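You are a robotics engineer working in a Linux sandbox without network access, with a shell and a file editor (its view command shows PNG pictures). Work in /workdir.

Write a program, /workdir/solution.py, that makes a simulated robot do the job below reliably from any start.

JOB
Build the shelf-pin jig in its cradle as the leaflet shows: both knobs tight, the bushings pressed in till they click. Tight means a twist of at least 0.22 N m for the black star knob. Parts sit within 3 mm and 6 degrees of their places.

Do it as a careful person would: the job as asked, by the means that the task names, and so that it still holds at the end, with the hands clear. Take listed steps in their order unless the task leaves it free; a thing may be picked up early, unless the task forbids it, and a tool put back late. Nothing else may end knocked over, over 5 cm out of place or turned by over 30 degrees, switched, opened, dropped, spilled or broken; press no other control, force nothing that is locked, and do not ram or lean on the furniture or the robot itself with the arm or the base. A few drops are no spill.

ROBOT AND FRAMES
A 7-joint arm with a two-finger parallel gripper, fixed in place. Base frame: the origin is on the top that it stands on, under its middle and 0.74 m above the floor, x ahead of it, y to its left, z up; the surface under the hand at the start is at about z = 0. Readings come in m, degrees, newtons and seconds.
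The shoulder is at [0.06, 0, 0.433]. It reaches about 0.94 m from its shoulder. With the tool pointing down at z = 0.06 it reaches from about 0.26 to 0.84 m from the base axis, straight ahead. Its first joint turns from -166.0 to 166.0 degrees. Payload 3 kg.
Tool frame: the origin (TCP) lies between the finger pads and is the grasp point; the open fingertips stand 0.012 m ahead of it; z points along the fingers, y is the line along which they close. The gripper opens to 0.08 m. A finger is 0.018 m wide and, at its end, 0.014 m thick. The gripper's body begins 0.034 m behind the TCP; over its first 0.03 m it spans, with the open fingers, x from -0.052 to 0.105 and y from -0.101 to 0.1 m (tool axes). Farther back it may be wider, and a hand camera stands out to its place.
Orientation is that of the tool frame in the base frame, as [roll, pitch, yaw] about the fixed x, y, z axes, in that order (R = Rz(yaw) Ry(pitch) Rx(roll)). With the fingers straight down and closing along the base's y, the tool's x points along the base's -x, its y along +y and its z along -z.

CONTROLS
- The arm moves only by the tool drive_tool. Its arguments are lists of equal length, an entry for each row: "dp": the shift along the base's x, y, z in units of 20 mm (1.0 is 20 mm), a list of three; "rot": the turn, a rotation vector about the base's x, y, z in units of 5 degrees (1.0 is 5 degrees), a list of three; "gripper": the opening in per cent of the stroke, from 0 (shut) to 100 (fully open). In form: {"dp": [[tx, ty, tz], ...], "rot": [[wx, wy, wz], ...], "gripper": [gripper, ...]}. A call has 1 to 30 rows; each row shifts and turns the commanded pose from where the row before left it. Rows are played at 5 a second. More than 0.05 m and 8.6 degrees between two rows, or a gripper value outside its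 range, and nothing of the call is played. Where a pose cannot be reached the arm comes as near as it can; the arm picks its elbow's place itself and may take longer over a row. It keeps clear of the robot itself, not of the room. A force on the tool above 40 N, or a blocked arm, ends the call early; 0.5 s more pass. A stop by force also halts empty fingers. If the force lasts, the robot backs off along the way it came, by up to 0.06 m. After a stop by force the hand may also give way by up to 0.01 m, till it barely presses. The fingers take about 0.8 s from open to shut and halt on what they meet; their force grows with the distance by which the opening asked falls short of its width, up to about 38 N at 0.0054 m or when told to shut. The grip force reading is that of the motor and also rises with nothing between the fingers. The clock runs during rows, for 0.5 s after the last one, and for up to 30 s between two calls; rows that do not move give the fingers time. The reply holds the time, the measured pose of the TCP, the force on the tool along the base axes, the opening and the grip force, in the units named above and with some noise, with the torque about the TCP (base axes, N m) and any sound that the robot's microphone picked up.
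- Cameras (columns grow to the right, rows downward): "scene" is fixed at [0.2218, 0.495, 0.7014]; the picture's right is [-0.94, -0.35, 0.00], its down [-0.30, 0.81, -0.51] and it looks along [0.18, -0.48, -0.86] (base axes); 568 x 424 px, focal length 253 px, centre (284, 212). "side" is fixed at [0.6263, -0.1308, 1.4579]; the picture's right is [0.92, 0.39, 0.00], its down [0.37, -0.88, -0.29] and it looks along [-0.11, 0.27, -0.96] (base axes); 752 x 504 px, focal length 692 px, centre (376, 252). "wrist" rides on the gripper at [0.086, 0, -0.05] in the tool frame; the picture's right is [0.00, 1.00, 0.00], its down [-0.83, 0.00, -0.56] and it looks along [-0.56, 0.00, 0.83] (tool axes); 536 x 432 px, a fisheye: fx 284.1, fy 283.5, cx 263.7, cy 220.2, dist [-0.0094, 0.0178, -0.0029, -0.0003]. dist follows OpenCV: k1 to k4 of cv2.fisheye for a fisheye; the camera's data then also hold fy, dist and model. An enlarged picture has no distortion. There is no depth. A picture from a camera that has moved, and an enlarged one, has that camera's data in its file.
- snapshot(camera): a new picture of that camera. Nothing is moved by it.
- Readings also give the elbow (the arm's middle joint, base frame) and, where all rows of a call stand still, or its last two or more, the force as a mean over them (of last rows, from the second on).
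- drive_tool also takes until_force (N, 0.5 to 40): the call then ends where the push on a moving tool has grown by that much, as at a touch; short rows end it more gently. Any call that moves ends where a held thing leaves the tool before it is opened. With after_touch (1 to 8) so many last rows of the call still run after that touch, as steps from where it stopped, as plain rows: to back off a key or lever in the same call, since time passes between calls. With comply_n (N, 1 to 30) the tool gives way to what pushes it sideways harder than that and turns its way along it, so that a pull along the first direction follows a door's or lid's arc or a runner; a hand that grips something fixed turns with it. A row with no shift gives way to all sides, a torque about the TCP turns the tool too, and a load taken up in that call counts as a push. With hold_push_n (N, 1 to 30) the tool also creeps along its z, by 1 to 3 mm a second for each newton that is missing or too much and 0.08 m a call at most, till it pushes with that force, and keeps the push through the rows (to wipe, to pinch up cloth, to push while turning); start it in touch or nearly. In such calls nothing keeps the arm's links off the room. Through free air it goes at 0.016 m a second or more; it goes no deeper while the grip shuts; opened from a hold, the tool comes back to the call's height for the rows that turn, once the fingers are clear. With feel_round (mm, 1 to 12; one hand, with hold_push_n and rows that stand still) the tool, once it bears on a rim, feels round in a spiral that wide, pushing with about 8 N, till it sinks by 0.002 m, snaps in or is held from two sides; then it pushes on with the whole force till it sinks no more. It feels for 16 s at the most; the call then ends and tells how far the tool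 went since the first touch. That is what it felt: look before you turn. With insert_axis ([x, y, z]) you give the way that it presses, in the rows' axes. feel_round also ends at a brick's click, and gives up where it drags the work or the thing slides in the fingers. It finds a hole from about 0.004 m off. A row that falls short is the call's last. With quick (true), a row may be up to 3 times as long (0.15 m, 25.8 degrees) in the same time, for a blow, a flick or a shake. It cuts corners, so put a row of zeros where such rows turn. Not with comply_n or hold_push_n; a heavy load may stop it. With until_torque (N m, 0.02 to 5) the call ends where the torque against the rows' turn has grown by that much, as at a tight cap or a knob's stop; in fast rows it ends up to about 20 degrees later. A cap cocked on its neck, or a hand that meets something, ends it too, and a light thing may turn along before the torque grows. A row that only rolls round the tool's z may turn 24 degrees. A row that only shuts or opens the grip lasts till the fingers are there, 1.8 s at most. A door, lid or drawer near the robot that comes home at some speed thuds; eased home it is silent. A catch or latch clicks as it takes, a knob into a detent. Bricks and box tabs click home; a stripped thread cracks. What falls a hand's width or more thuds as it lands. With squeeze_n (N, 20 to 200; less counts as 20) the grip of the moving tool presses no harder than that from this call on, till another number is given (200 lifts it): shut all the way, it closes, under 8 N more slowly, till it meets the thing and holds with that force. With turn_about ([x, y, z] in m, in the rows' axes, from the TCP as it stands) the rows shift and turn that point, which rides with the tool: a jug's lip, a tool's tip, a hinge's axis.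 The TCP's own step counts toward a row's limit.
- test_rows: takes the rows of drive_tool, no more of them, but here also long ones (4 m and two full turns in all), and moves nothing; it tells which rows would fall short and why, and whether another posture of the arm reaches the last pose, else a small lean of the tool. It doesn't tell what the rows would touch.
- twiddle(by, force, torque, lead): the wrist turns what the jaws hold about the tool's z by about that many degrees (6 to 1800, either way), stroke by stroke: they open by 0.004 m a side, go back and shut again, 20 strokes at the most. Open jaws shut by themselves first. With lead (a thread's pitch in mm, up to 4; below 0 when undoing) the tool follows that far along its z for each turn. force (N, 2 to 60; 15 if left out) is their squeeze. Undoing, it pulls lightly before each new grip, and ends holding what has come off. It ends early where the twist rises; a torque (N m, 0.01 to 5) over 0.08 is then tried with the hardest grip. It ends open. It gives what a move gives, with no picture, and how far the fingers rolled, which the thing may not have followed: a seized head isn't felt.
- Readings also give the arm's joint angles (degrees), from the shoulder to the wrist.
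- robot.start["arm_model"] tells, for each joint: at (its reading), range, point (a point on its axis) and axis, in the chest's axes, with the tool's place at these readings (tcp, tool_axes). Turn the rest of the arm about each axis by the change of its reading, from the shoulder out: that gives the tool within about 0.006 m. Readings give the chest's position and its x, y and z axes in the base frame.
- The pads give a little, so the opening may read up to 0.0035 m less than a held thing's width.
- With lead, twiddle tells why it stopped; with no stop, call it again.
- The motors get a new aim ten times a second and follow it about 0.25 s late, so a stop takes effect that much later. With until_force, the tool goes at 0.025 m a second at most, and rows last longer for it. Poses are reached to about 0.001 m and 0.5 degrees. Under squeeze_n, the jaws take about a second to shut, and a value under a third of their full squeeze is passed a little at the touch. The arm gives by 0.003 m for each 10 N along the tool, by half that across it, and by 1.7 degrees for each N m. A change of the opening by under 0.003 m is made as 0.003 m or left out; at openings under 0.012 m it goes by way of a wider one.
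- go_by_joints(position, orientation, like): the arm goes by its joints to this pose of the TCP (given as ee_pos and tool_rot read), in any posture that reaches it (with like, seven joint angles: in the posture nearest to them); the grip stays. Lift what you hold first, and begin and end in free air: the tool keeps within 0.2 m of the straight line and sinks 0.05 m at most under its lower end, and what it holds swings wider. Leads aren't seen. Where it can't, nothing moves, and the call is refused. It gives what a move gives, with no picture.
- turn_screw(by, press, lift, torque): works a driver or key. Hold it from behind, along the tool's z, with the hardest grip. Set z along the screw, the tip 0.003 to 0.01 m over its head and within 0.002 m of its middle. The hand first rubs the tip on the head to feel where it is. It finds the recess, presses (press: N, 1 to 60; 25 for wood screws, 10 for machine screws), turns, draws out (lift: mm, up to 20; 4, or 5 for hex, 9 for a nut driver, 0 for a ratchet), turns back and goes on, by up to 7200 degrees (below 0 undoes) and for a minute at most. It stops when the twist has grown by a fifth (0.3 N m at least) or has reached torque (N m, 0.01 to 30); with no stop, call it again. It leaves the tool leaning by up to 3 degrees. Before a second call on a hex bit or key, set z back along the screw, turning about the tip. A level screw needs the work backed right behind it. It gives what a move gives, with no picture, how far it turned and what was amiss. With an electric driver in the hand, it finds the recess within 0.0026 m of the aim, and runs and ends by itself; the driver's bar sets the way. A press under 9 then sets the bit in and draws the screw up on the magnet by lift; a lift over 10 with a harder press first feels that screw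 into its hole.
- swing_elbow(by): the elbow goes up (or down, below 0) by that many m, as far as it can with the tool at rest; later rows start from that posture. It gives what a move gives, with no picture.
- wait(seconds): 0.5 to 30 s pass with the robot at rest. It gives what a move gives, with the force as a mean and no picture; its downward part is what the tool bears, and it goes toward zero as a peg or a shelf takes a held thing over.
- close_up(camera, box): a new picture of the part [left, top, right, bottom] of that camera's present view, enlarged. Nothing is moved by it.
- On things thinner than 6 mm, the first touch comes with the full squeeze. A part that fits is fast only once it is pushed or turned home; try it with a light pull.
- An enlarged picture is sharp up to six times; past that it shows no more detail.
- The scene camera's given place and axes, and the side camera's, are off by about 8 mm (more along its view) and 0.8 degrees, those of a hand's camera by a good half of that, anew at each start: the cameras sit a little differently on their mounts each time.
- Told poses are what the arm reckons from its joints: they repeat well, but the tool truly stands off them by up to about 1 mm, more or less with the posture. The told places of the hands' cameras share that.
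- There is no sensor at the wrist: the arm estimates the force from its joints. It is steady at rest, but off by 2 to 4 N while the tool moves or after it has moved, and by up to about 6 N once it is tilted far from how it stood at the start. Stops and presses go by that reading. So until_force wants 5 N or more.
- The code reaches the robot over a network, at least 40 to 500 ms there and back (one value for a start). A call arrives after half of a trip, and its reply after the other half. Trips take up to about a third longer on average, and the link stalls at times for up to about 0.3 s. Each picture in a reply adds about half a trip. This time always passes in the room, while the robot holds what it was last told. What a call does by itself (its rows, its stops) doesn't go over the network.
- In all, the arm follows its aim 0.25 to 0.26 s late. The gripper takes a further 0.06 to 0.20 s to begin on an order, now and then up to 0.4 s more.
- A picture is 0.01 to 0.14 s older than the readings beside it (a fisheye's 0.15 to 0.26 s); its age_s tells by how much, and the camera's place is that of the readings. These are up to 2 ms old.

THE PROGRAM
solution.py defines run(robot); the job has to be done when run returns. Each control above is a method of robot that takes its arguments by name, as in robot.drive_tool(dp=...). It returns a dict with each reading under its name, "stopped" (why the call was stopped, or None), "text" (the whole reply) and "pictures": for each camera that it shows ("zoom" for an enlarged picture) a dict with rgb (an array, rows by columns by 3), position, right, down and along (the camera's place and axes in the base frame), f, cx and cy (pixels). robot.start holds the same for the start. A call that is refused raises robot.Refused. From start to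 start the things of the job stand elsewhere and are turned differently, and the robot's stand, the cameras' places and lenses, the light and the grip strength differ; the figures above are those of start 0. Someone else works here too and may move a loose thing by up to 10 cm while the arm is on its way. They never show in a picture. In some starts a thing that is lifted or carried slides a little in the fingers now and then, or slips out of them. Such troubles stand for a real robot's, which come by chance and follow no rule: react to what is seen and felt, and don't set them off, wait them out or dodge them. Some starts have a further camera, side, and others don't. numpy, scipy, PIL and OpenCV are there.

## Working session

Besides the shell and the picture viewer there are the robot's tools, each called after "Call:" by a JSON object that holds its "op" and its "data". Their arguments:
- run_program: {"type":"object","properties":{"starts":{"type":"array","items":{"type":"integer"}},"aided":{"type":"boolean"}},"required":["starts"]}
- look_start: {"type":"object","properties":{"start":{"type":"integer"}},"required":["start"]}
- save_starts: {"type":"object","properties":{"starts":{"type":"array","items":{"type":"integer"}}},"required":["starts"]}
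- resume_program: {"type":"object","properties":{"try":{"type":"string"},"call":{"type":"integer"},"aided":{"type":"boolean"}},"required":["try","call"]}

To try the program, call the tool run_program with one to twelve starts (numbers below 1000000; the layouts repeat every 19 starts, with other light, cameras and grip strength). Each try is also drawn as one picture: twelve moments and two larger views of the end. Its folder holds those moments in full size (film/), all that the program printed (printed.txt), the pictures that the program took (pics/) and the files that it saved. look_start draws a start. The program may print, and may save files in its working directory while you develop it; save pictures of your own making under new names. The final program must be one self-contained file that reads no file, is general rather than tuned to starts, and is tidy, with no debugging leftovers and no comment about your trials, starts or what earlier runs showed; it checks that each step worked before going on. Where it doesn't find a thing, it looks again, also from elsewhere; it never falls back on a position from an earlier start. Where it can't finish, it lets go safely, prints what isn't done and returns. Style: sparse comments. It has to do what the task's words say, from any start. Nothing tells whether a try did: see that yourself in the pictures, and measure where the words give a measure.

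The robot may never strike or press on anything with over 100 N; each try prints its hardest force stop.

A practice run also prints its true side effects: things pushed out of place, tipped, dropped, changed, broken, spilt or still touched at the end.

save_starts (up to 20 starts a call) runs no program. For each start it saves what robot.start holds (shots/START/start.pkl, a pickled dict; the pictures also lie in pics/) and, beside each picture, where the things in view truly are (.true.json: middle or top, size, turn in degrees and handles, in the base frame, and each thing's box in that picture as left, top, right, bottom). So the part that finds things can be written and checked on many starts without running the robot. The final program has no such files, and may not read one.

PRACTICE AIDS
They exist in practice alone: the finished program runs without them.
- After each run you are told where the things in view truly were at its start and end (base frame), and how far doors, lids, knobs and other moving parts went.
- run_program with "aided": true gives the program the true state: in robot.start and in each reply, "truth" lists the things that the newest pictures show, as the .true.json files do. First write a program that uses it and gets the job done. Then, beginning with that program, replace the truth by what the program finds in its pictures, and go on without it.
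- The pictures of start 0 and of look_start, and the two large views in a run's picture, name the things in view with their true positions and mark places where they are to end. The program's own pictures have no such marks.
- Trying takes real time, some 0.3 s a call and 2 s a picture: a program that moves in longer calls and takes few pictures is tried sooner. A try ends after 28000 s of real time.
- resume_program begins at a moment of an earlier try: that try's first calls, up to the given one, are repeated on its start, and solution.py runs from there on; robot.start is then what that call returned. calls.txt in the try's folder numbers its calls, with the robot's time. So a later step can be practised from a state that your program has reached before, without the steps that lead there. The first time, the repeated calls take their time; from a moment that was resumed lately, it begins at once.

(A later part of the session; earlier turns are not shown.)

View /workdir/runs/037_start3006/film.png

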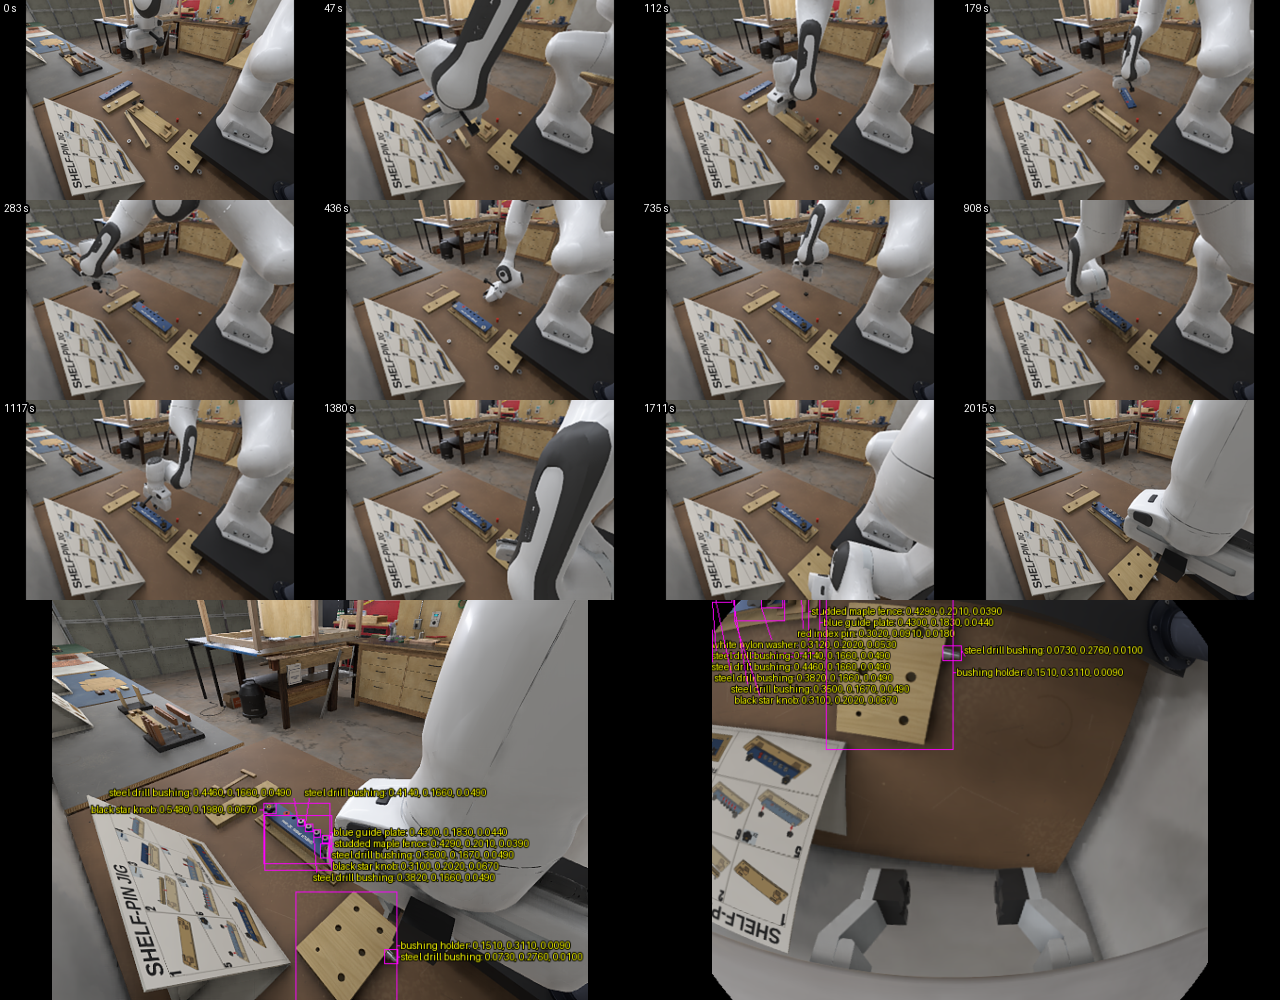

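```bash
cd /workdir; cp solution.py solution_037_final.py; ls runs/037_start3006; ls runs/037_start3006/pics | wc -l; wc -l runs/037_start3006/calls.txt; sed -n 1549,1881p solution.py
```

```text
calls.txt
film
film.png
pics
printed.txt
solution.py
580
1144 runs/037_start3006/calls.txt
# ---------------------------------------------------------------- taking and putting

def ready(load):
    """Whether a part is held so that it can be built in."""
    return angle(load.pose.axis, -UP) < (10 if isinstance(load.shape, Turned) else 4)


def squared(shape, held, width):
    """A part's pose in the tool's frame once the pads have closed on it to that width."""
    side, height = (held.axis, shape.grip_height) if isinstance(shape, Turned) else (held.R[:, 1], 0)

    def misfit(aim):
        across = shape.points @ (swing(side, aim) @ held.R)[1]
        return abs(np.ptp(across) - width - 1.5 * MM) / MM + angle(side, aim) / 10

    axes = swing(side, min((side + 1e-6) * [[0, 1, 0], [1, 0, 1]], key=misfit)) @ held.R
    return Pose(axes, (held(UP * height) - axes[:, 2] * height) * [1, 0, 1])


def as_it_lies(pose):
    """A bar's pose with the side that is up counted as its top."""
    return min((pose.turned(about(0, roll)) for roll in range(0, 360, 90)), key=lambda turned: turned.tilt)


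def fallen(shape, pose):
    return shape in (FENCE, PLATE) and pose.tilt > 45 and as_it_lies(pose).tilt < 3


def round_grasps(thing):
    """Ways (cost, tool pose) to take a small part; those that let it be set upright come first."""
    shape, pose = thing.shape, thing.pose
    point = pose(UP * shape.grip_height)
    first = bearing(pose.axis) if 10 < pose.tilt < 170 else pose.yaw
    for yaw, pitch in itertools.product(first + np.arange(0, 360, 9), (*either_way(12, 22), -29, 32, 40, 47, 52)):
        axes = tool_axes(yaw, pitch)
        held = axes.T @ pose.R
        if shape is PIN and abs(held[1, 2]) > 0.35:
            continue
        needed = np.degrees(np.arctan2(held[0, 2], -held[2, 2]))
        reached = np.clip(needed, *shape.standing_pitches)
        cost = (abs(needed - reached) / (1 if shape is PIN else 3) + (abs(pitch) + abs(reached)) / 25
                + abs(held[1, 2]) * 25 + 3 * (not ready(Thing(shape, Pose(held, point)))))
        if shape is KNOB:
            cost += 0.5 * abs(np.sin(np.radians(5 * bearing(held[1]))))
        for rise, aside, across in itertools.product((0, 1.5, 3, 5, 6.5, 8), either_way(3), either_way(4.5)):
            x, y, z = np.array([aside, across, shape.grip_depth / MM]) - axes[2] * rise
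            if abs(x) < 7.2 and -5 < z < 11.1:
                yield cost + rise / 4 + abs(aside) / 3 + abs(across), Pose(axes, point - axes @ [x, y, z] * MM)


def bar_grasps(thing):
    """Ways (cost, tool pose) to take the fence or the plate across its width."""
    shape, pose = thing.shape, as_it_lies(thing.pose)
    for yaw, along, pitch, lean, rise in itertools.product(
            (0, 180), either_way(12, 25, 40, 60), (*either_way(12, 25), 38), either_way(8, 12, 16, 21), (0, 2, -3, -6)):
        axes = pose.R @ tool_axes(yaw, pitch, lean)
        point = pose([along * MM, 0, shape.grip_height + rise * MM])
        loss = rise + shape.width / MM / 2 * np.tan(np.radians(abs(lean)))
        cost = abs(along) / 12 + abs(pitch) / 8 + abs(lean) / 3 + 3 * bool(pitch or lean) + abs(loss) / 2
        if loss < 6.5:
            yield cost, Pose(axes, point - axes[:, 2] * shape.grip_depth)


def rolling_ways(pose):
    """Ways for the tool that roll the fence, which lies on its side, up by a stud."""
    ground = level(*pose.p[:2], pose.p[2] - 11 * MM, bearing(pose.axis))
    for y, pitch in itertools.product(FENCE.studs, (44, 36)):
        grasp = Pose(tool_axes(0, pitch), np.array([48, 0, 17]) * MM)
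        yield [(ground @ level(-13 * MM, y * MM, 0)).turned(about(1, -roll)) @ grasp
               for roll in np.linspace(0, pitch + 35, 25)]


def tumbling_ways(pose):
    """Ways for the tool that stand the upturned plate on end and lay it down on its other face.

    On the way down, the plate pivots between the pads."""
    for yaw, pitch in itertools.product((0, 180), (40, 28)):
        ground, way = level(*pose.p, pose.yaw + yaw), []
        for rise in range(0, 181, 3):
            foot = np.array([np.interp(rise, [0, 90], [-138, 138]), 0, np.interp(rise, [90, 110], [2.5, 1])])
            axes = tool_axes(0, np.interp(rise, [0, 114, 170], [pitch, pitch - 114, 0]))
            way.append(ground @ Pose(axes, (foot + about(1, -rise) @ [262, 0, 0]) * MM - axes @ [-4 * MM, 0, 7 * MM]))
        yield way


class Handler:
    """Takes parts, puts them down, and brings them over their places."""

    def __init__(self, arm, lookout):
        self.arm, self.lookout, self.scene = arm, lookout, arm.scene
        self.setbacks, self.dice = 0, np.random.default_rng(0)

    def whim(self):
        """A cost that varies the choices once a step keeps failing."""
        return self.dice.random() * max(0, self.setbacks - 1)

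    def approach(self, options, body, ignore=(), height=0.065):
        """Goes to hover over the best of the options (cost, tool pose), and returns that pose."""
        arm, scene = self.arm, self.scene

        def hover(tool):
            return tool.moved((UP if arm.load else -tool.axis) * height)

        def surcharge(tool):
            balls = placed(body, tool)
            if scene.clearance(balls, ignore, 2 * MM) < 0.8 * MM or np.min(balls[:, 2] - balls[:, 3]) < 0.8 * MM:
                return None
            joints = arm.posture(tool)
            if joints is None or arm.posture(hover(tool), joints, 1) is None:
                return None
            gap = arm.least_gap(body, [hover(tool), tool], ignore) / MM
            return None if gap < 0.8 else 6 / gap + strain(joints) / 2 + abs(joints - arm.joints).max() / 200

        for tool in itertools.islice(cheapest([(cost + self.whim(), tool) for cost, tool in options], surcharge), 12):
            if (arm.travel(hover(tool), arm.posture(hover(tool), arm.posture(tool), 1))
                    and arm.can_follow(arm.straight(tool, 0.2))):
                return tool
        raise NoRoom("there is no room for the hand")

    def reach_round(self, thing):
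        """Brings the open fingers round the part."""
        arm, shape = self.arm, thing.shape
        small = isinstance(shape, Turned)
        arm.withdraw()
        arm.grip(shape.width + (12 if small and thing.pose.tilt < 10 else 16) * MM)
        tool = self.approach((round_grasps if small else bar_grasps)(thing), hand(arm.opening, shape.width), [thing])
        grasp = thing.pose.inverse() @ tool
        if not self.scene.hides(arm.pose(arm.eye.mount.p), thing.pose.p[None] + UP * 4 * MM, [thing])[0]:
            self.last_look(thing)
        self.close_in(thing.pose @ grasp)

    def last_look(self, thing):
        arm = self.arm
        arm.stay()
        view = arm.close_up(thing.pose.p, 35 * MM) if isinstance(thing.shape, Turned) else arm.snapshot()
        found = fit(thing.shape, thing.pose, [view], [4, 2, 1], [3, 3, 0.3, 0, 0, 1])
        if found.score < 0.36:
            self.lookout.notice(arm.snapshot())
            raise Trouble(f"the {thing.shape.name} is not where it was")
        thing.pose = found.pose

    def close_in(self, tool):
        arm = self.arm
        if arm.move(tool.moved(-20 * MM * tool.axis), 0.025, rest=0, until_force=9):
            arm.move(tool, 0.012, until_force=7)
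        if norm(arm.pose.p - tool.p) > 3 * MM:
            raise Trouble("the fingers did not get round the part")

    def take(self, thing):
        """Picks the part up; where the hand has no room, it only draws it to a better place."""
        arm, shape = self.arm, thing.shape
        try:
            self.reach_round(thing)
        except NoRoom:
            self.drag(thing)
            return
        opening = arm.opening
        held = arm.pose.inverse() @ thing.pose
        arm.grip(0)
        if not EMPTY < arm.width < shape.width + 8 * MM:
            arm.grip(opening)
            raise Trouble(f"the fingers missed the {shape.name}")
        self.scene.forget(thing)
        arm.load = Thing(shape, squared(shape, held, arm.width))
        arm.withdraw()
        self.check_hold()

    def check_hold(self):
        """Sees how the part lies in the fingers now."""
        arm, shape = self.arm, self.arm.load.shape
        arm.stay()
        small = isinstance(shape, Turned)
        view = arm.close_up(arm.pose(UP * 8 * MM), 28 * MM) if small else arm.snapshot()
        view.told = arm.eye.told_mount
        before, guesses = arm.load.pose, []

        def weighed(found):
            pushed_in = max(0, (before.p - found.pose.p)[2] / MM - 2)
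            return Fit(found.pose, found.score - angle(found.pose.axis, before.axis) / 300 - pushed_in / 30)

        for pitch, slide in itertools.product(either_way(6, 13, 25) if small else either_way(4), (0, 4, 8)):
            start = Pose(about(1, pitch), UP * slide * MM) @ before
            slack = [2, 1, 2, 1, 4, 8] if small else [2, 0.2, 2, 0.7, 4, 0]
            guesses.append(weighed(fit(shape, start, [view], [4, 2, 1], slack, view_slack=0)))
        slack = [1, 1, 1, 0.25, 4, 4] if small else [1, 0.2, 1, 0.25, 4, 0]
        found = weighed(fit(shape, best_of(guesses).pose, [view], [1, 0.7, 0.5], slack, view_slack=0))
        if found.score > 0.3:
            arm.load.pose = found.pose

    def release(self, by=10 * MM):
        """Opens the fingers; the part is part of the scene again."""
        arm = self.arm
        thing = self.scene.add(arm.load.shape, arm.pose @ arm.load.pose)
        arm.load = None
        arm.grip(arm.width + by)
        return thing

    def stance(self):
        """The tool's pose over the origin that sets the held part down most nearly upright."""
        load, body, options = self.arm.load, hand(self.arm.width, self.arm.width + 12 * MM), []
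        for pitch, lean in itertools.product(range(-42, 63), range(-21, 22, 3)):
            tool = Pose(tool_axes(0, pitch, lean), np.zeros(3))
            part_low, hand_low = (np.min(balls[:, :3] @ tool.R[2] - balls[:, 3]) for balls in (load.balls, body))
            fall = max(0, part_low - hand_low + 1.5 * MM)
            part = tool @ load.pose if isinstance(load.shape, Turned) else as_it_lies(tool @ load.pose)
            cost = part.tilt / 3 + fall / MM / 2 + abs(pitch) / 60 + abs(lean) / 10
            options.append((cost, tool.lifted(fall - part_low)))
        return by_cost(options)[0][1]

    def awkwardness(self, spot, ignore=()):
        """How far a place on the table is from easy reach, and how crowded."""
        free = self.scene.clearance(np.array([[*spot[:2], 0.01, 0], [*spot[:2], 0.15, 0.08]]), ignore, 0.13)
        return 8 * abs(norm(spot) - 0.52) + 200 * max(0, norm(spot) - 0.75) - 50 * free

    def drag(self, thing):
        """Draws a part that can't be gripped to a handier place, under the shut fingertips."""
        arm, scene, balls, body = self.arm, self.scene, thing.balls, hand(0)

        def hindrance(step):
            swept = np.concatenate([balls + [*step[:2] * share, 4 * MM, 0] for share in (0.3, 0.6, 1)])
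            return (self.awkwardness(thing.pose.p + step, [thing, *scene.all(REST)])
                    - scene.clearance(swept, [thing], 2 * MM) / MM)

        def free_shifts(tool):
            return [(cost, shift) for cost, shift in shifts if cost < shifts[0][0] + 1
                    and scene.clearance(placed(body, tool.moved(shift)), [thing], 3 * MM) > 2 * MM]

        shifts, options = by_cost((hindrance(shift), shift) for shift in 35 * MM * heading(np.arange(0, 360, 15))), []
        for x, y in itertools.product(either_way(40, 80), either_way(18)):
            if x == y == 0 or not isinstance(thing.shape, Turned) and thing.shape.contains(np.array([x, y, 0]) * MM):
                point = thing.pose([x * MM, y * MM, 0])
                point[2] = balls[norm(balls[:, :2] - point[:2]) < 20 * MM, 2].max()
                for yaw, pitch in itertools.product(range(0, 360, 15), (0, -25, 20, 33, 45)):
                    axes = tool_axes(yaw, pitch)
                    tool = Pose(axes, point - axes @ [-9 * np.sign(pitch), 0, 12] * MM)
                    for cost, _ in free_shifts(tool)[:1]:
                        options.append((5 * cost + (abs(x) + abs(y) + abs(pitch)) / 20, tool))
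        arm.grip(0)
        tool = self.approach(options, body, [thing])
        shift = free_shifts(tool)[0][1]
        arm.move(tool.moved(-8 * MM * tool.axis), 0.025, until_force=9)
        arm.move(tool.moved(8 * MM * tool.axis), 0.005, until_force=6)
        arm.move(arm.pose.moved(shift), 0.012, hold_push_n=8, insert_axis=[0, 0, -1])
        thing.pose = thing.pose.moved(shift / 2)

    def park(self):
        """Sets the held part down on a free, handy piece of the table."""
        arm, scene, stance = self.arm, self.scene, self.stance()
        body = np.r_[hand(arm.width, arm.width + 12 * MM), placed(arm.load.balls, Pose(np.eye(3), stance.R[2] * MM))]
        options = []
        for spot in self.lookout.spots(0.1) * [1, 1, 0]:
            cost = self.awkwardness(spot)
            for yaw in range(0, 360, 30) if 0.33 < norm(spot) < 0.72 and cost < -1 else ():
                tool = level(*spot, yaw) @ stance
                part = placed(arm.load.balls, tool)
                if scene.on_table(part[:, :3], 0.04).all():
                    options.append((cost + 2 * norm(spot - arm.pose.p) - 200 * scene.clearance(part), tool))
        if fallen(arm.load.shape, stance @ arm.load.pose):
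            roomy = ((cost, tool) for cost, tool in by_cost(options)[:1200:3]
                     if any(self.turning_ways(Thing(arm.load.shape, tool @ arm.load.pose), 14 * MM)))
            options = list(itertools.islice(roomy, 6)) or options
        tool = self.approach(options, body)
        arm.stay()
        self.lookout.notice(arm.snapshot())
        if scene.clearance(placed(body, tool)) < 3 * MM:
            raise Trouble("the place for setting down is taken")
        arm.move(tool.lifted(0.04), rest=0)
        if arm.move(tool.lifted(8 * MM), 0.02, rest=0, until_force=8):
            arm.move(tool.lifted(-1 * MM), 0.006, until_force=6)
        thing = self.release(12 * MM)
        arm.withdraw()
        return thing

    def turning_ways(self, thing, gap=6 * MM):
        """Yields the clear ways that turn the fallen fence or plate right side up, each with its first posture."""
        body = hand(thing.shape.turning_width, thing.shape.turning_width + 16 * MM)
        for way in (rolling_ways if thing.shape is FENCE else tumbling_ways)(thing.pose):
            way = [way[0].moved(-0.06 * way[0].axis), *way]
            if all(self.scene.clearance(placed(body, tool), [thing]) > gap for tool in way):
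                joints = self.arm.posture_along(way)
                if joints is not None:
                    yield way, joints

    def turn_up(self, thing):
        """Turns the fallen part where it lies; tells whether there was room."""
        arm, width = self.arm, thing.shape.turning_width
        arm.withdraw()
        arm.grip(width + 16 * MM)
        for (hover, grasp, *way), joints in self.turning_ways(thing):
            if arm.travel(hover, joints) and arm.can_follow([grasp, *way]):
                self.close_in(grasp)
                arm.grip(0)
                if abs(arm.width - width) < 4 * MM:
                    arm.follow(way)
                arm.grip(width + 16 * MM)
                return True
        return False

    def choose(self, shape):
        """A part of that shape, freshly looked at."""
        if not isinstance(shape, Turned):
            return self.lookout.locate(shape)[0]

        def promise(thing):
            return (-4 * thing.chance(shape) - 3 * self.scene.on_plate(thing) + (thing.pose.tilt > 10)
                    + norm(thing.pose.p - self.arm.pose.p) + self.whim())

        for _ in range(12):
            if not self.lookout.candidates(shape):
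                self.lookout.search(shape)
            point = min(self.lookout.candidates(shape), key=promise).pose.p
            self.lookout.inspect(point)
            near = [thing for thing in self.lookout.candidates(shape)
                    if not thing.guesses and norm(thing.pose.p - point) < 0.06]
            if near:
                return min(near, key=promise)
        raise Trouble(f"no {shape.name} was found")

    def fetch(self, shape):
        """Ends holding such a part, ready to be built in."""
        arm = self.arm
        for _ in range(6):
            if arm.load and not (arm.load.shape is shape and ready(arm.load)):
                self.park()
            if not arm.load:
                thing = self.choose(shape)
                if not (fallen(shape, thing.pose) and self.turn_up(thing)):
                    self.take(thing)
            if arm.load and ready(arm.load):
                return
        raise Trouble(f"the {shape.name} could not be set upright")
```

```bash
cd /workdir; sed -n 1101,1548p solution.py
```

```text
# ---------------------------------------------------------------- moving

class Arm:
    """The robot's controls, and ways for it that keep clear of the scene."""

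    def __init__(self, robot, scene):
        self.robot, self.scene = robot, scene
        self.load, self.dropped, self.clicks = None, None, 0
        self.read(robot.start)
        self.opening = self.width
        self.eye = Eye(robot.snapshot(camera="wrist")["pictures"]["wrist"], self.pose)

    def read(self, reply):
        axes = Rotation.from_euler("xyz", reply["tool_rot"], degrees=True).as_matrix()
        self.pose = Pose(axes, np.array(reply["ee_pos"], float))
        self.joints = np.array(reply["joint angles"], float)
        self.width, self.stopped = reply["gripper_width"], reply.get("stopped") or ""
        self.clicks += any(sound in line for line in reply.get("text", "").splitlines()
                           for sound in ("snap", "click") if line.startswith("heard"))
        if self.load and (self.width < EMPTY or "left the tool" in self.stopped):
            lost, self.load = self.carried()[0], None
            self.dropped = self.scene.add(lost.shape, level(*lost.pose.p[:2], 15 * MM, lost.pose.yaw), [lost.shape] * 9)
            raise Trouble(f"the {lost.shape.name} slipped out of the fingers")

    def rows(self, way):
        legs = list(zip([self.pose, *way], way))
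        return dict(dp=[((b.p - a.p) / 0.02).tolist() for a, b in legs],
                    rot=[(np.degrees(turn_of(b.R @ a.R.T)) / 5).tolist() for a, b in legs],
                    gripper=[min(100.0, float(100 * self.opening / STROKE))] * len(legs))

    def follow(self, way, **options):
        """Passes through the poses, five a second; tells whether nothing stopped it."""
        for first in range(0, len(way), 30):
            self.read(self.robot.drive_tool(**self.rows(way[first:first + 30]), **options))
            if self.stopped:
                return False
        return True

    def straight(self, goal, speed, rest=0):
        twist = np.degrees(norm(turn_of(goal.R @ self.pose.R.T)))
        count = int(np.clip(np.ceil(max(5 * norm(goal.p - self.pose.p) / speed, twist / 7)), 1, 30 - rest))
        return [between(self.pose, goal, min(1.0, (k + 1) / count)) for k in range(count + rest)]

    def move(self, goal, speed=0.12, rest=1, **options):
        return self.follow(self.straight(goal, speed, rest), **options)

    def stay(self, rows=1, **options):
        self.move(self.pose, rest=rows - 1, **options)

    def can_follow(self, way):
        step = len(way) // 30 + 1
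        return "fall short" not in self.robot.test_rows(**self.rows(way[(len(way) - 1) % step::step]))["text"]

    def grip(self, opening):
        self.opening = min(opening, STROKE)
        self.stay()

    def snapshot(self):
        picture = self.robot.snapshot(camera="wrist")["pictures"]["wrist"]
        return View(picture, self.eye, self.eye.note(picture, self.pose), self.width)

    def preview(self, tool):
        return View(self.eye.lens, self.eye, tool @ self.eye.told_mount, self.width)

    def close_up(self, points, margin):
        """An enlarged picture of the points and the margin round them."""
        lens = self.preview(self.pose)
        pixels = lens.project(np.reshape(points, (-1, 1, 3)) + margin * np.r_[lens.camera.R.T, -lens.camera.R.T])
        low, high = pixels.min((0, 1)), pixels.max((0, 1))
        size = np.array([lens.width, lens.height])
        half = np.clip((high - low) / 2, 30, size / 2)
        middle = np.clip((low + high) / 2, half, size - half)
        box = [int(v) for v in np.r_[middle - half, middle + half]]
        picture = self.robot.close_up(camera="wrist", box=box)["pictures"]["zoom"]
        return View(picture, self.eye, self.eye.note(picture, self.pose), self.width)

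    def body(self):
        """The hand and what it holds, in the tool's frame."""
        return np.r_[hand(self.width), self.load.balls] if self.load else hand(self.width)

    def carried(self):
        return [Thing(self.load.shape, self.pose @ self.load.pose)] if self.load else []

    def least_gap(self, body, way, ignore=()):
        """The clearance along straight legs through the given poses."""
        poses = [between(a, b, share) for a, b in zip(way, way[1:])
                 for share in np.linspace(0, 1, int(norm(b.p - a.p) / 0.012) + 2)]
        return min(self.scene.clearance(placed(body, pose), ignore, 10 * MM) for pose in poses)

    def withdraw(self):
        """Goes from among the things into free air."""
        body, start = self.body(), self.pose
        if self.scene.room(placed(body, start)) > 22 * MM:
            return
        ways = [(k + height * 10, [start, start.moved(back * 0.04), start.moved(back * 0.04).lifted(height)])
                for k, back in enumerate((UP, -start.axis) if self.load else (-start.axis, UP))
                for height in (0.03, 0.07, 0.12)]
        for rise, reach, way in itertools.product((0.03, 0.015), (0.04, 0.08, 0.13), heading(np.arange(0, 360, 45))):
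            aside = start.lifted(rise).moved(way * reach)
            ways.append((3 + 10 * reach - 30 * rise, [start, start.lifted(rise), aside, aside.lifted(0.12)]))

        def surcharge(way):
            if self.posture(way[-1]) is None:
                return None
            gap = self.least_gap(body, [between(*way[:2], 0.3), *way[1:]])
            return max(0, 6 - gap / MM) + max(0, 38 - self.scene.room(placed(body, way[-1])) / MM) / 5

        way = next(cheapest(ways, surcharge), ways[0][1])
        for before, pose in zip(way, way[1:]):
            if not self.move(pose, 0.06 if before is start else 0.12, rest=0):
                raise Trouble("the hand is caught")

    def links_room(self, joints):
        links = forward(joints)[1]
        from_pole = norm(links[:, :2] / MM - POLE[:2]) - links[:, 3] / MM - POLE[2]
        return min(self.scene.room(links[:4], [self.scene.stand]), self.scene.room(links[4:]),
                   from_pole.min() * MM - 10 * MM, links[:, 0].min() + 0.22)

    def posture(self, tool, near=None, pull=0.003):
        """The easiest joint angles that reach the pose with the links clear, or None."""
        options = postures(tool)
        cost = strain(options) + pull * norm(options - (self.joints if near is None else near))
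        for joints in options[np.argsort(cost)][:60:3]:
            if self.links_room(joints) > 5 * MM:
                return joints
        return None

    def posture_along(self, way):
        """Joint angles for the way's first pose from which the arm gets through all of it, or None."""
        options = postures(way[0], 12)
        for first in options[np.argsort(strain(options))][:8]:
            joints = first
            for tool in way:
                before, joints = joints, self.posture(tool, joints, 0.3)
                if joints is None or abs(joints - before).max() > 35:
                    break
            else:
                return first
        return None

    def room(self, joints):
        return min(self.scene.room(placed(self.body(), forward(joints)[0])), self.links_room(joints) + 15 * MM)

    def clear(self, a, b):
        """Whether the straight way between two postures keeps off the things."""
        least = min(self.room(a), self.room(b))
        need = min(25 * MM, least - 0.3 * abs(least)) - 0.5 * MM
        steps = np.linspace(a, b, int(abs(b - a).sum() / 7) + 3)[1:-1]
        return all(self.room(joints) >= need for joints in (*steps[2::4], *steps))

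    def overhead(self, joints, heights=(0.14, 0.2, 0.3, 0.42, 0.55)):
        """Yields plain postures out in the open, with a clear way to them from the given one."""
        out = (forward(joints)[0].p - SHOULDER)[:2]
        for swerve, reach, height in itertools.product(either_way(30), (0.62, 0.5), heights):
            yaw, radius = bearing(out) + swerve, np.clip(norm(out), 0.82 - reach + height / 2, reach)
            options = postures(Pose(tool_axes(yaw), np.r_[SHOULDER[:2], height] + heading(yaw) * radius))
            for plain in options[np.argsort(strain(options))[:1]]:
                plain[6] = joints[6]
                if self.room(plain) > 30 * MM and self.clear(joints, plain):
                    yield plain

    def route(self, goal):
        """Joint angles to pass through on a clear way to the goal's, or None."""
        if self.clear(self.joints, goal):
            return [goal]
        ends = [self.joints], [goal]
        for pair in itertools.zip_longest(self.overhead(self.joints), self.overhead(goal)):
            for side, via in enumerate(pair):
                if via is None:
                    continue
                for other in ends[1 - side]:
                    if self.clear(via, other):
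                        way = [other, via] if side else [via, other]
                        return [stop for stop in way if stop is not self.joints and stop is not goal] + [goal]
                ends[side].append(via)
        return None

    def go_by_joints(self, tool, like):
        """One leg of a way, by rows if the robot won't go by its joints; tells whether it went."""
        angles = Rotation.from_matrix(tool.R).as_euler("xyz", degrees=True).tolist()
        try:
            self.read(self.robot.go_by_joints(position=tool.p.tolist(), orientation=angles, like=like.tolist()))
        except self.robot.Refused:
            steps = np.linspace(self.joints, like, int(abs(like - self.joints) @ [2, 2, 2, 2, 1, 1, 1] / 6) + 3)
            way = [forward(joints)[0] for joints in steps[1:-1]] + [tool]
            if not self.can_follow(way):
                return False
            self.follow(way)
        return True

    def travel(self, tool, joints=None, plans=4):
        """Goes to the pose through free air; tells whether it could."""
        self.withdraw()
        joints = self.posture(tool) if joints is None else joints
        way = None if joints is None else self.route(joints)
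        for stop in way or ():
            legs = int(abs(stop - self.joints)[:6].max() / 55) + 1
            for like in np.linspace(self.joints, stop, legs + 1)[1:]:
                before, last = self.pose, np.allclose(like, joints)
                if not self.go_by_joints(tool if last else forward(like)[0], like):
                    return False
                if self.stopped:
                    self.stay(4)
                    self.back_off(before)
                if not last and abs(self.joints - like).max() > 25:
                    return plans > 1 and self.travel(tool, joints, plans - 1)
        return bool(way)

    def back_off(self, before):
        """After a bump: goes back a little and keeps out of that place."""
        bump = self.pose
        self.move(between(bump, before, min(1.0, 0.08 / (norm(before.p - bump.p) + 1e-6))), 0.05)
        self.scene.add(Board("bump", 60, 60, 100), level(*(bump.p + unit(bump.p - before.p) * 0.1)))
        raise Trouble("the arm met something on its way")

    def look_at(self, point, distance, yaws=range(0, 360, 30), slants=(0, 15, 30, 45), ignore=()):
        """Brings the camera to that distance from the point, with a free sight of it."""
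        mount, body, options = self.eye.mount, self.body(), []
        sight = mount.R @ unit([0, -0.1, 1])
        for yaw, slant in itertools.product(yaws, slants):
            axes = tool_axes(yaw, angle(sight, UP) - slant)
            tool = Pose(axes, point - axes @ (mount.p + sight * distance))
            joints = self.posture(tool) if self.scene.room(placed(body, tool)) > 25 * MM else None
            if joints is not None:
                cost = strain(joints) + abs(joints - self.joints).max() / 60 + abs(slant - slants[0]) / 8
                options.append((cost, tool, joints))
        around = point + 25 * MM * heading(np.arange(0, 360, 90))
        ignore = [*ignore, *(thing for thing in self.scene.things if thing.shape.bounds[1, 2] < 45 * MM)]
        for _, tool, joints in by_cost(options):
            if not self.scene.hides(tool(mount.p), around, ignore).any() and self.travel(tool, joints):
                self.stay()
                return True
        return False


# ---------------------------------------------------------------- looking

def settle(thing, views):
    """How exactly the fence or the plate lies, whichever side is up."""
    shape, pose = thing.shape, thing.pose

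    def best_near(starts, reaches, slack):
        return best_of(fit(shape, start, views, reaches, slack, view_slack=0.4 * MM) for start in starts)

    flat = Pose(swing(pose.axis, UP) @ pose.R if pose.tilt < 30 else about(2, pose.yaw), pose.p)
    starts = [flat.lifted(rise * MM).turned(about(0, roll) @ lie)
              for rise, roll in ((0, 0), (12, 0), (5, 16), (5, -16)) for lie in shape.lies]
    pose = best_near([pose, *starts], [14, 7, 4, 2], [20, 20, 10, 8, 4, 4]).pose
    starts = [pose.turned(lie) for lie in shape.lies]
    return best_near(starts, [5, 3, 2, 1.5, 1], [4, 4, 4, 5, 5, 2])


class Lookout:
    """Finds the things and keeps the scene up to date."""
    HIGH = 0.42

    def __init__(self, arm):
        self.arm, self.scene = arm, arm.scene
        self.cradle = None

    def survey(self):
        views = self.look_round()
        self.find_table(views)
        views += self.calibrate()
        views += self.cover(self.spots(0.13), views)
        self.map_things(views)

    def map_things(self, views):
        leaflet = self.scene.all(LEAFLET)[0]
        leaflet.pose = fit(LEAFLET, leaflet.pose, nearest(views, leaflet.pose.p), [14, 6, 3], [15, 15, 0, 0, 0, 3]).pose
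        self.find_table(views)
        chart = Chart(self.scene, views, self.cradle.pose.p, 15 * MM)
        chart.blank(self.cradle)
        for shape in (BUSHING_HOLDER, KNOB_HOLDER, FENCE, PLATE, REST):
            found = chart.find(shape)
            if found.score > (0.25 if shape is REST else 0.4):
                chart.blank(self.scene.add(shape, found.pose))
        for view in views:
            self.notice(view)

    def find_table(self, views):
        frame, top = Chart(self.scene, views, self.cradle.pose.p, 0, 0.95).table(self.cradle.pose)
        self.scene.forget(self.scene.walls)
        self.scene.walls = self.scene.add(Walls(top), frame)

    def look_round(self):
        """Turns the camera round from high up, till the leaflet and the cradle are seen."""
        arm, views = self.arm, []
        arm.opening = STROKE
        arm.move(arm.pose.lifted(self.HIGH - arm.pose.p[2]))
        self.scene.things = [thing for thing in (self.scene.stand, self.scene.walls) if thing]
        for place in (arm.pose.p, *(0.45 * heading(np.array([0, 50, -50])) + UP * self.HIGH)):
            for yaw in bearing(place - SHOULDER) + np.array([-85, 5, 95, 185]):
                if arm.travel(Pose(tool_axes(yaw), place)):
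                    arm.stay()
                    views.append(arm.snapshot())
            arm.eye.gain = table_gain(views)
            found = Chart(self.scene, views, place, 0).find(LEAFLET)
            if found.score > 0.55:
                leaflet = self.scene.add(LEAFLET, found.pose)
                found = Chart(self.scene, views, place, 12 * MM, 0.6).find(CRADLE)
                if found.score > 0.5:
                    self.cradle = self.scene.add(CRADLE, found.pose)
                    return views
                self.scene.forget(leaflet)
        raise Trouble("the cradle and its leaflet were not found")

    def calibrate(self):
        """Views of the cradle from all sides give its place and the camera's error."""
        arm, cradle, wide, close = self.arm, self.cradle, [], []
        for yaw, x in zip(bearing(cradle.pose.p - SHOULDER) + np.array([185, 95, 5, -85]), (0.08, -0.08) * 2):
            if any(arm.look_at(cradle.pose([x, 0, 0]), distance, [yaw], (32, 20, 8, -5)) for distance in (0.27, 0.38)):
                wide.append(arm.snapshot())
                close.append(arm.close_up(cradle.pose(CRADLE.points), 5 * MM))
        guesses = itertools.product(either_way(7 * MM), either_way(0.01), either_way(0.01))
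        found, arm.eye.error = max((self.refine([0, 0, *guess, 0], close) for guess in guesses),
                                   key=lambda result: result[0].score)
        cradle.pose = found.pose
        if len(close) < 3 or found.score < 0.5:
            raise Trouble("the hand camera could not be checked against the cradle")
        return wide

    def refine(self, error, views):
        """The cradle's fit and the camera's error that a first guess at that error leads to."""
        found, self.arm.eye.error = Fit(self.cradle.pose, 0.0), np.array(error, float)
        for reaches in ([10, 5, 3], [2, 1.5, 1]):
            found = fit(CRADLE, found.pose, views, reaches, [20, 20, 0.4, 0, 0, 3], [8, 8, 8, 1, 1, 1], 0.3 * MM)
        return found, self.arm.eye.error

    def spots(self, margin):
        """A grid of places on the table that are open to view."""
        x, y = np.meshgrid(np.arange(-0.4, 1.1, 0.04), np.arange(-1.1, 1.1, 0.04))
        spots = np.c_[x.ravel(), y.ravel(), np.full(x.size, 15 * MM)]
        spots = spots[self.scene.on_table(spots, margin) & (norm(spots - SHOULDER) < REACH)]
        spots = spots[~in_box(spots + UP * 0.07, STAND)]
        return spots[~in_box(self.scene.all(LEAFLET)[0].pose.local(spots), LEAFLET.bounds, 10 * MM)]

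    def cover(self, spots, views=()):
        """Yields views of the spots that the given views leave unseen."""
        views = list(views)
        while True:
            for view in views:
                sight = view.camera.p - spots
                spots = spots[~(self.scene.shows(view, spots) & (norm(sight) < 0.53) & (angle(sight, UP) < 48))]
            crowd = norm(spots[:, None] - spots) < 0.2
            if crowd.sum(1).max(initial=0) < 3:
                return
            group = spots[crowd[(np.minimum(crowd.sum(1), 20) - 30 * norm(spots - self.arm.pose.p)).argmax()]]
            middle = group[norm(group - group.mean(0)).argmin()]
            spots = spots[norm(spots - middle) > 0.06]
            views = [self.arm.snapshot()] if self.arm.look_at(middle, 0.37) else []
            yield from views

    def notice(self, view):
        """Notes the small parts that the view shows, and drops those no longer there."""
        scene, camera = self.scene, view.camera.p

        def plain(point, ignore=()):
            around = point + 16 * MM * heading(np.arange(0, 360, 90))
            return (norm(camera - point) < 0.56 and angle(camera - point, UP) < 52 and scene.shows(view, around).all()
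                    and not scene.hides(camera, point[None] + UP * 4 * MM, ignore)[0])

        strays = scene.strays()
        known = [thing for thing in scene.things if thing not in strays] + self.arm.carried()
        seen = blobs(scene, view, camera, min(0.45, 1.6 * camera[2]), known)
        for thing in strays:
            if (not self.arm.load and not scene.on_plate(thing) and plain(thing.pose.p + UP * 5 * MM, strays)
                    and all(norm((blob.points - thing.pose.p)[:, :2]).min() > 11 * MM for blob in seen)):
                scene.forget(thing)
        for blob in seen:
            match = min(scene.strays(), key=lambda thing: norm((thing.pose.p - blob.point)[:2]), default=None)
            if match and norm((match.pose.p - blob.point)[:2]) < match.shape.width / 2 + 13 * MM:
                if match.guesses:
                    match.guesses.append(blob.shapes[0])
            elif norm(camera - blob.point) < 0.6 and angle(camera - blob.point, UP) < 57:
                scene.add(blob.shapes[0], level(*blob.point[:2], 15 * MM), blob.shapes[:1])

    def viewpoints(self, point, distance, count=2):
        """Yields a wide view from each of a few sides of the point."""
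        yaws, slants = np.arange(0, 360, 30), (30, 18, 42, 5, 52)
        for _ in range(count):
            if not any(self.arm.look_at(point, distance * further, yaws, slants) for further in (1, 1.5, 2)):
                return
            yield self.arm.snapshot()
            yaws = yaws[angle(heading(yaws), -self.arm.pose.R[:, 0] * [1, 1, 0]) > 70]

    def inspect(self, point):
        """Finds out exactly which small parts lie round the point, and how; returns the views."""
        scene, views, point = self.scene, [], np.r_[point[:2], max(point[2], 15 * MM)]
        for wide in self.viewpoints(point, 0.2):
            self.notice(wide)
            views.append(self.arm.close_up(point, 75 * MM))
        for thing in scene.strays():
            if norm((thing.pose.p - point)[:2]) < 55 * MM:
                scene.forget(thing)
        if views:
            make_out(scene, views, point)
        return views

    def locate(self, shape):
        """The fence or the plate, wherever it has got to, and close views of it."""
        scene = self.scene
        for _ in range(4):
            if not scene.all(shape):
                self.search(shape)
            thing, wide, close = scene.all(shape)[0], [], []
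            for view in self.viewpoints(thing.pose.p, 0.3):
                wide.append(view)
                close.append(self.arm.close_up(thing.pose(shape.points), 20 * MM))
            found = settle(thing, close)
            if found.score > 0.5:
                thing.pose, thing.guesses = found.pose, ()
                for view in wide:
                    self.notice(view)
                return thing, close
            scene.forget(thing)
            self.pick_out(shape, wide, thing.pose.p)
        raise Trouble(f"the {shape.name} was not found")

    def pick_out(self, shape, views, centre):
        """Looks for the fence or the plate in wide views."""
        if views:
            chart = Chart(self.scene, views, centre, 15 * MM, 0.4)
            for thing in self.scene.things:
                if isinstance(thing.shape, (Cradle, Board, Rest)):
                    chart.blank(thing)
            found = chart.find(shape)
            if found.score > 0.42:
                self.scene.add(shape, found.pose)

    def candidates(self, shape):
        return [thing for thing in self.scene.things if thing.chance(shape) and not thing.fitted]

    def search(self, shape):
        """Goes over the table till something turns up that may be such a part."""
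        for view in self.cover(self.spots(0.02)):
            if isinstance(shape, Turned):
                self.notice(view)
            else:
                self.pick_out(shape, [view], view.camera.p)
            if self.candidates(shape):
                return
        for x in (-0.11, 0, 0.11) if isinstance(shape, Turned) else ():
            self.inspect(self.cradle.pose([x, 0, 0.04]))
        if not self.candidates(shape):
            raise Trouble(f"no {shape.name} was found")
```

```bash
cd /workdir; head -3 runs/037_start3006/calls.txt | cut -c1-300; sed -n 760,1144p runs/037_start3006/calls.txt | cut -c1-120 | grep -v "close_up\|test_rows" | head -150; ls runs/037_start3006/film; cat dev/log.py | head -120; cat dev/main.py; cat dev/sv.py
```

```text
1 0.2 s snapshot
2 1.9 s drive_tool
3 4.5 s go_by_joints
760 1287.0 s go_by_joints
761 1288.9 s go_by_joints
762 1290.7 s go_by_joints
763 1291.6 s drive_tool
764 1292.0 s snapshot
766 1294.4 s drive_tool
767 1301.5 s go_by_joints
768 1303.5 s go_by_joints
770 1304.6 s drive_tool
772 1307.7 s drive_tool
773 1310.3 s drive_tool
774 1313.0 s drive_tool
775 1314.3 s drive_tool
776 1316.0 s go_by_joints
777 1316.9 s drive_tool
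778 1317.1 s snapshot
780 1319.7 s go_by_joints
781 1321.7 s go_by_joints
782 1323.5 s go_by_joints
783 1324.5 s drive_tool
784 1324.7 s snapshot
786 1327.4 s drive_tool
787 1335.8 s go_by_joints
788 1337.9 s go_by_joints
790 1339.0 s drive_tool
792 1341.9 s drive_tool
793 1344.7 s drive_tool
794 1346.0 s drive_tool
795 1347.3 s drive_tool
796 1349.8 s drive_tool
797 1351.2 s drive_tool
798 1353.0 s go_by_joints
799 1353.9 s drive_tool
800 1354.1 s snapshot
802 1356.8 s go_by_joints
803 1358.7 s go_by_joints
804 1360.7 s go_by_joints
805 1361.6 s drive_tool
806 1361.8 s snapshot
808 1363.8 s drive_tool
809 1379.7 s drive_tool
810 1382.2 s go_by_joints
811 1384.1 s go_by_joints
812 1386.0 s go_by_joints
813 1386.9 s drive_tool
814 1387.1 s snapshot
816 1391.6 s go_by_joints
817 1392.5 s drive_tool
818 1392.7 s snapshot
820 1395.0 s drive_tool
821 1409.4 s drive_tool
822 1414.6 s go_by_joints
824 1418.3 s drive_tool
825 1422.4 s drive_tool
826 1426.4 s drive_tool
827 1428.0 s drive_tool
828 1429.1 s drive_tool
829 1431.1 s go_by_joints
830 1433.0 s go_by_joints
831 1434.8 s go_by_joints
832 1435.8 s drive_tool
833 1436.0 s snapshot
835 1440.1 s go_by_joints
836 1443.5 s go_by_joints
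837 1444.4 s drive_tool
838 1444.6 s snapshot
840 1451.4 s go_by_joints
841 1454.0 s go_by_joints
842 1455.0 s drive_tool
843 1455.2 s snapshot
844 1460.2 s go_by_joints
845 1461.2 s drive_tool
846 1461.5 s snapshot
848 1463.8 s drive_tool
849 1478.9 s drive_tool
850 1484.0 s go_by_joints
852 1487.6 s drive_tool
853 1490.9 s drive_tool
854 1494.8 s drive_tool
855 1496.4 s drive_tool
856 1497.7 s drive_tool
857 1499.6 s go_by_joints
858 1501.5 s go_by_joints
859 1503.4 s go_by_joints
860 1504.3 s drive_tool
861 1504.5 s snapshot
863 1508.9 s go_by_joints
864 1512.4 s go_by_joints
865 1513.4 s drive_tool
866 1513.6 s snapshot
868 1517.1 s drive_tool
869 1531.4 s drive_tool
870 1536.0 s go_by_joints
872 1539.6 s drive_tool
873 1542.8 s drive_tool
874 1546.8 s drive_tool
875 1548.4 s drive_tool
876 1549.5 s drive_tool
877 1551.5 s go_by_joints
878 1553.4 s go_by_joints
879 1555.2 s go_by_joints
880 1556.2 s drive_tool
881 1556.4 s snapshot
883 1560.6 s go_by_joints
884 1564.0 s go_by_joints
885 1565.0 s drive_tool
886 1565.2 s snapshot
888 1568.4 s drive_tool
889 1581.0 s drive_tool
890 1586.0 s go_by_joints
892 1589.6 s drive_tool
893 1592.3 s drive_tool
894 1596.2 s drive_tool
895 1598.0 s drive_tool
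896 1599.1 s drive_tool
897 1600.3 s go_by_joints
898 1601.3 s drive_tool
899 1601.5 s snapshot
901 1604.2 s go_by_joints
902 1606.1 s go_by_joints
903 1607.9 s go_by_joints
904 1608.8 s drive_tool
905 1609.0 s snapshot
907 1611.6 s drive_tool
908 1624.2 s drive_tool
909 1626.1 s go_by_joints
910 1628.0 s go_by_joints
911 1629.8 s go_by_joints
913 1633.4 s drive_tool
914 1636.5 s drive_tool
915 1640.4 s drive_tool
916 1642.1 s drive_tool
917 1643.2 s drive_tool
918 1644.5 s go_by_joints
919 1645.5 s drive_tool
920 1645.7 s snapshot
922 1648.4 s go_by_joints
923 1650.3 s go_by_joints
924 1652.2 s go_by_joints
925 1653.1 s drive_tool
926 1653.3 s snapshot
928 1655.7 s drive_tool
929 1666.2 s go_by_joints
930 1668.2 s go_by_joints
931 1670.3 s go_by_joints
933 1671.4 s drive_tool
935 1674.6 s drive_tool
936 1676.1 s drive_tool
937 1677.7 s drive_tool
938 1678.8 s drive_tool
00_0s.png
01_47s.png
02_112s.png
03_179s.png
04_283s.png
05_436s.png
06_735s.png
07_908s.png
08_1117s.png
09_1380s.png
10_1711s.png
11_2015s.png
import pickle as _pk, time as _tm, traceback as _tb
np.set_printoptions(suppress=True, precision=2, linewidth=220)
_S = dict(n=0, arm=None, tag='', truth=None, t0=_tm.time(), clock=0, calls=0)
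def _fmt(a):
    if isinstance(a, Fit): return f"{_fmt(a.pose)} score {a.score:.2f}"
    if isinstance(a, Pose): return f"{np.round(a.p*1000,2)} yaw {a.yaw:.2f} tilt {a.tilt:.1f}" + (f"@{bearing(a.axis):.0f}" if 2 < a.tilt < 178 else "")
    if isinstance(a, Thing): return f"{a.shape.name} {_fmt(a.pose)}"
    if isinstance(a, Shape): return a.name
    if isinstance(a, (float, np.floating)): return f"{a:.4g}"
    if isinstance(a, (list, tuple)): return '[' + '; '.join(map(_fmt, a)) + ']'
    return str(a)
def LOG(*a):
    with open('log.txt', 'a') as f: f.write(f"[c{_S['calls']} {_S['clock']:.0f}s v{_S['n']}] " + ' '.join(map(_fmt, a)) + '\n')
_STD = ('clock','ee_pos','tool_rot','force','wrist_torque','gripper_width','finger_force','joint angles','elbow','chest position','chest axes',"joints allow a turn about the tool's z of",'mean force')
class Spy:
    def __init__(s, r):
        s.r = r; s.start = r.start; s.Refused = r.Refused; _S['truth'] = r.start.get('truth')
    def __getattr__(s, name):
        def call(**k):
            _S['calls'] += 1
            try: r = getattr(s.r, name)(**k)
            except s.r.Refused as e:
                LOG('REFUSED', name, str(e)[:200], np.round(k.get('like', 0)), np.round(k.get('position', 0), 3)); raise
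            _S['clock'] = r.get('clock', _S['clock'])
            if r.get('truth') is not None: _S['truth'] = r['truth']
            if 'ee_pos' in r:
                extra = [l[:260] for l in r['text'].split('\n') if l.split(':')[0] not in _STD and l.strip() and not l.startswith(('truth', 'stop'))]
                opts = {a: b for a, b in k.items() if a not in ('dp', 'rot', 'gripper', 'position', 'orientation', 'like')}
                line = ' '.join(map(_fmt, (name, opts or '', np.array(r['ee_pos']) * 1000, 'F', np.array(r['force']), 'w', r['gripper_width'] * 1000, (r["stopped"] or "")[:200].replace("the force on the tool changed by as much as was asked", "asked"), extra or '')))
                with open('moves.txt', 'a') as f: f.write(f"[c{_S['calls']} {_S['clock']:.0f}s] {line} rot {r['tool_rot']} T {r['wrist_torque']} q {r['joint angles']}\n")
                if extra or r['stopped']: LOG('  ', line)
            elif name == 'test_rows' and 'fall short' in r['text']: LOG('   test_rows', r['text'][:250])
            return r
        return call
_vi = View.__init__
def _view_init(s, picture, eye, told, opening):
    _vi(s, picture, eye, told, opening)
    if picture is not eye.lens and _S.get('save', True):
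        d = dict(picture); d['rgb'] = cv2.imencode('.png', picture['rgb'])[1]
        d.update(told=tuple(told), opening=opening, error=eye.error, gain=eye.gain, mount=tuple(eye.told_mount), tag=_S['tag'], truth=_S['truth'], clock=_S['clock'])
        arm = _S['arm']
        if arm: d.update(calls=_S['calls'], top=arm.scene.walls and arm.scene.walls.shape.top, asked=arm.opening, scene=[(t.shape.name, tuple(t.pose), dict({k: v for k, v in vars(t).items() if isinstance(v, (bool, int, float))}, guesses=[g.name for g in t.guesses])) for t in arm.scene.things], load=arm.load and (arm.load.shape.name, tuple(arm.load.pose)))
        _pk.dump(d, open(f"v{_S['n']:03d}.pkl", 'wb')); s.n = _S['n']; _S['n'] += 1
View.__init__ = _view_init
_ai = Arm.__init__
def _arm_init(s, *a):
    _ai(s, *a); _S['arm'] = s
Arm.__init__ = _arm_init
_run = run
print = lambda *a, _p=print: _p(*a) if not str(a[0]).startswith("Trouble") else None
def run(robot):
    try: _run(Spy(robot))
    except Exception: LOG(_tb.format_exc()); print('EXC')
# sv.py run idx,idx,... [cols] [scale] [nodraw]
from util import *
run=sys.argv[1]; idx=[int(k) for k in sys.argv[2].split(',')]
cols=int(sys.argv[3]) if len(sys.argv)>3 else 3; sc=float(sys.argv[4]) if len(sys.argv)>4 else 0.6
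eye,V=new_views(run,idx); ims=[]
for v in V:
    items=[] if len(sys.argv)>5 else [(t.shape,t.pose) for t in scene_of(v).things[1:] if t.shape.name!='walls' and norm(t.pose.p-v.camera.p)<0.4 and not getattr(t,'guesses',0)]
    if v.d.get('load') and len(sys.argv)<=5: items.append((SH[v.d['load'][0]],v.tool@Pose(*v.d['load'][1])))
    im=draw(v,items); k=800*sc/max(im.shape[:2]); ims.append(cv2.resize(im,None,fx=k,fy=k,interpolation=cv2.INTER_AREA if k<1 else cv2.INTER_CUBIC))
cv2.imwrite('/workdir/m1.png',mont(ims,cols))
```

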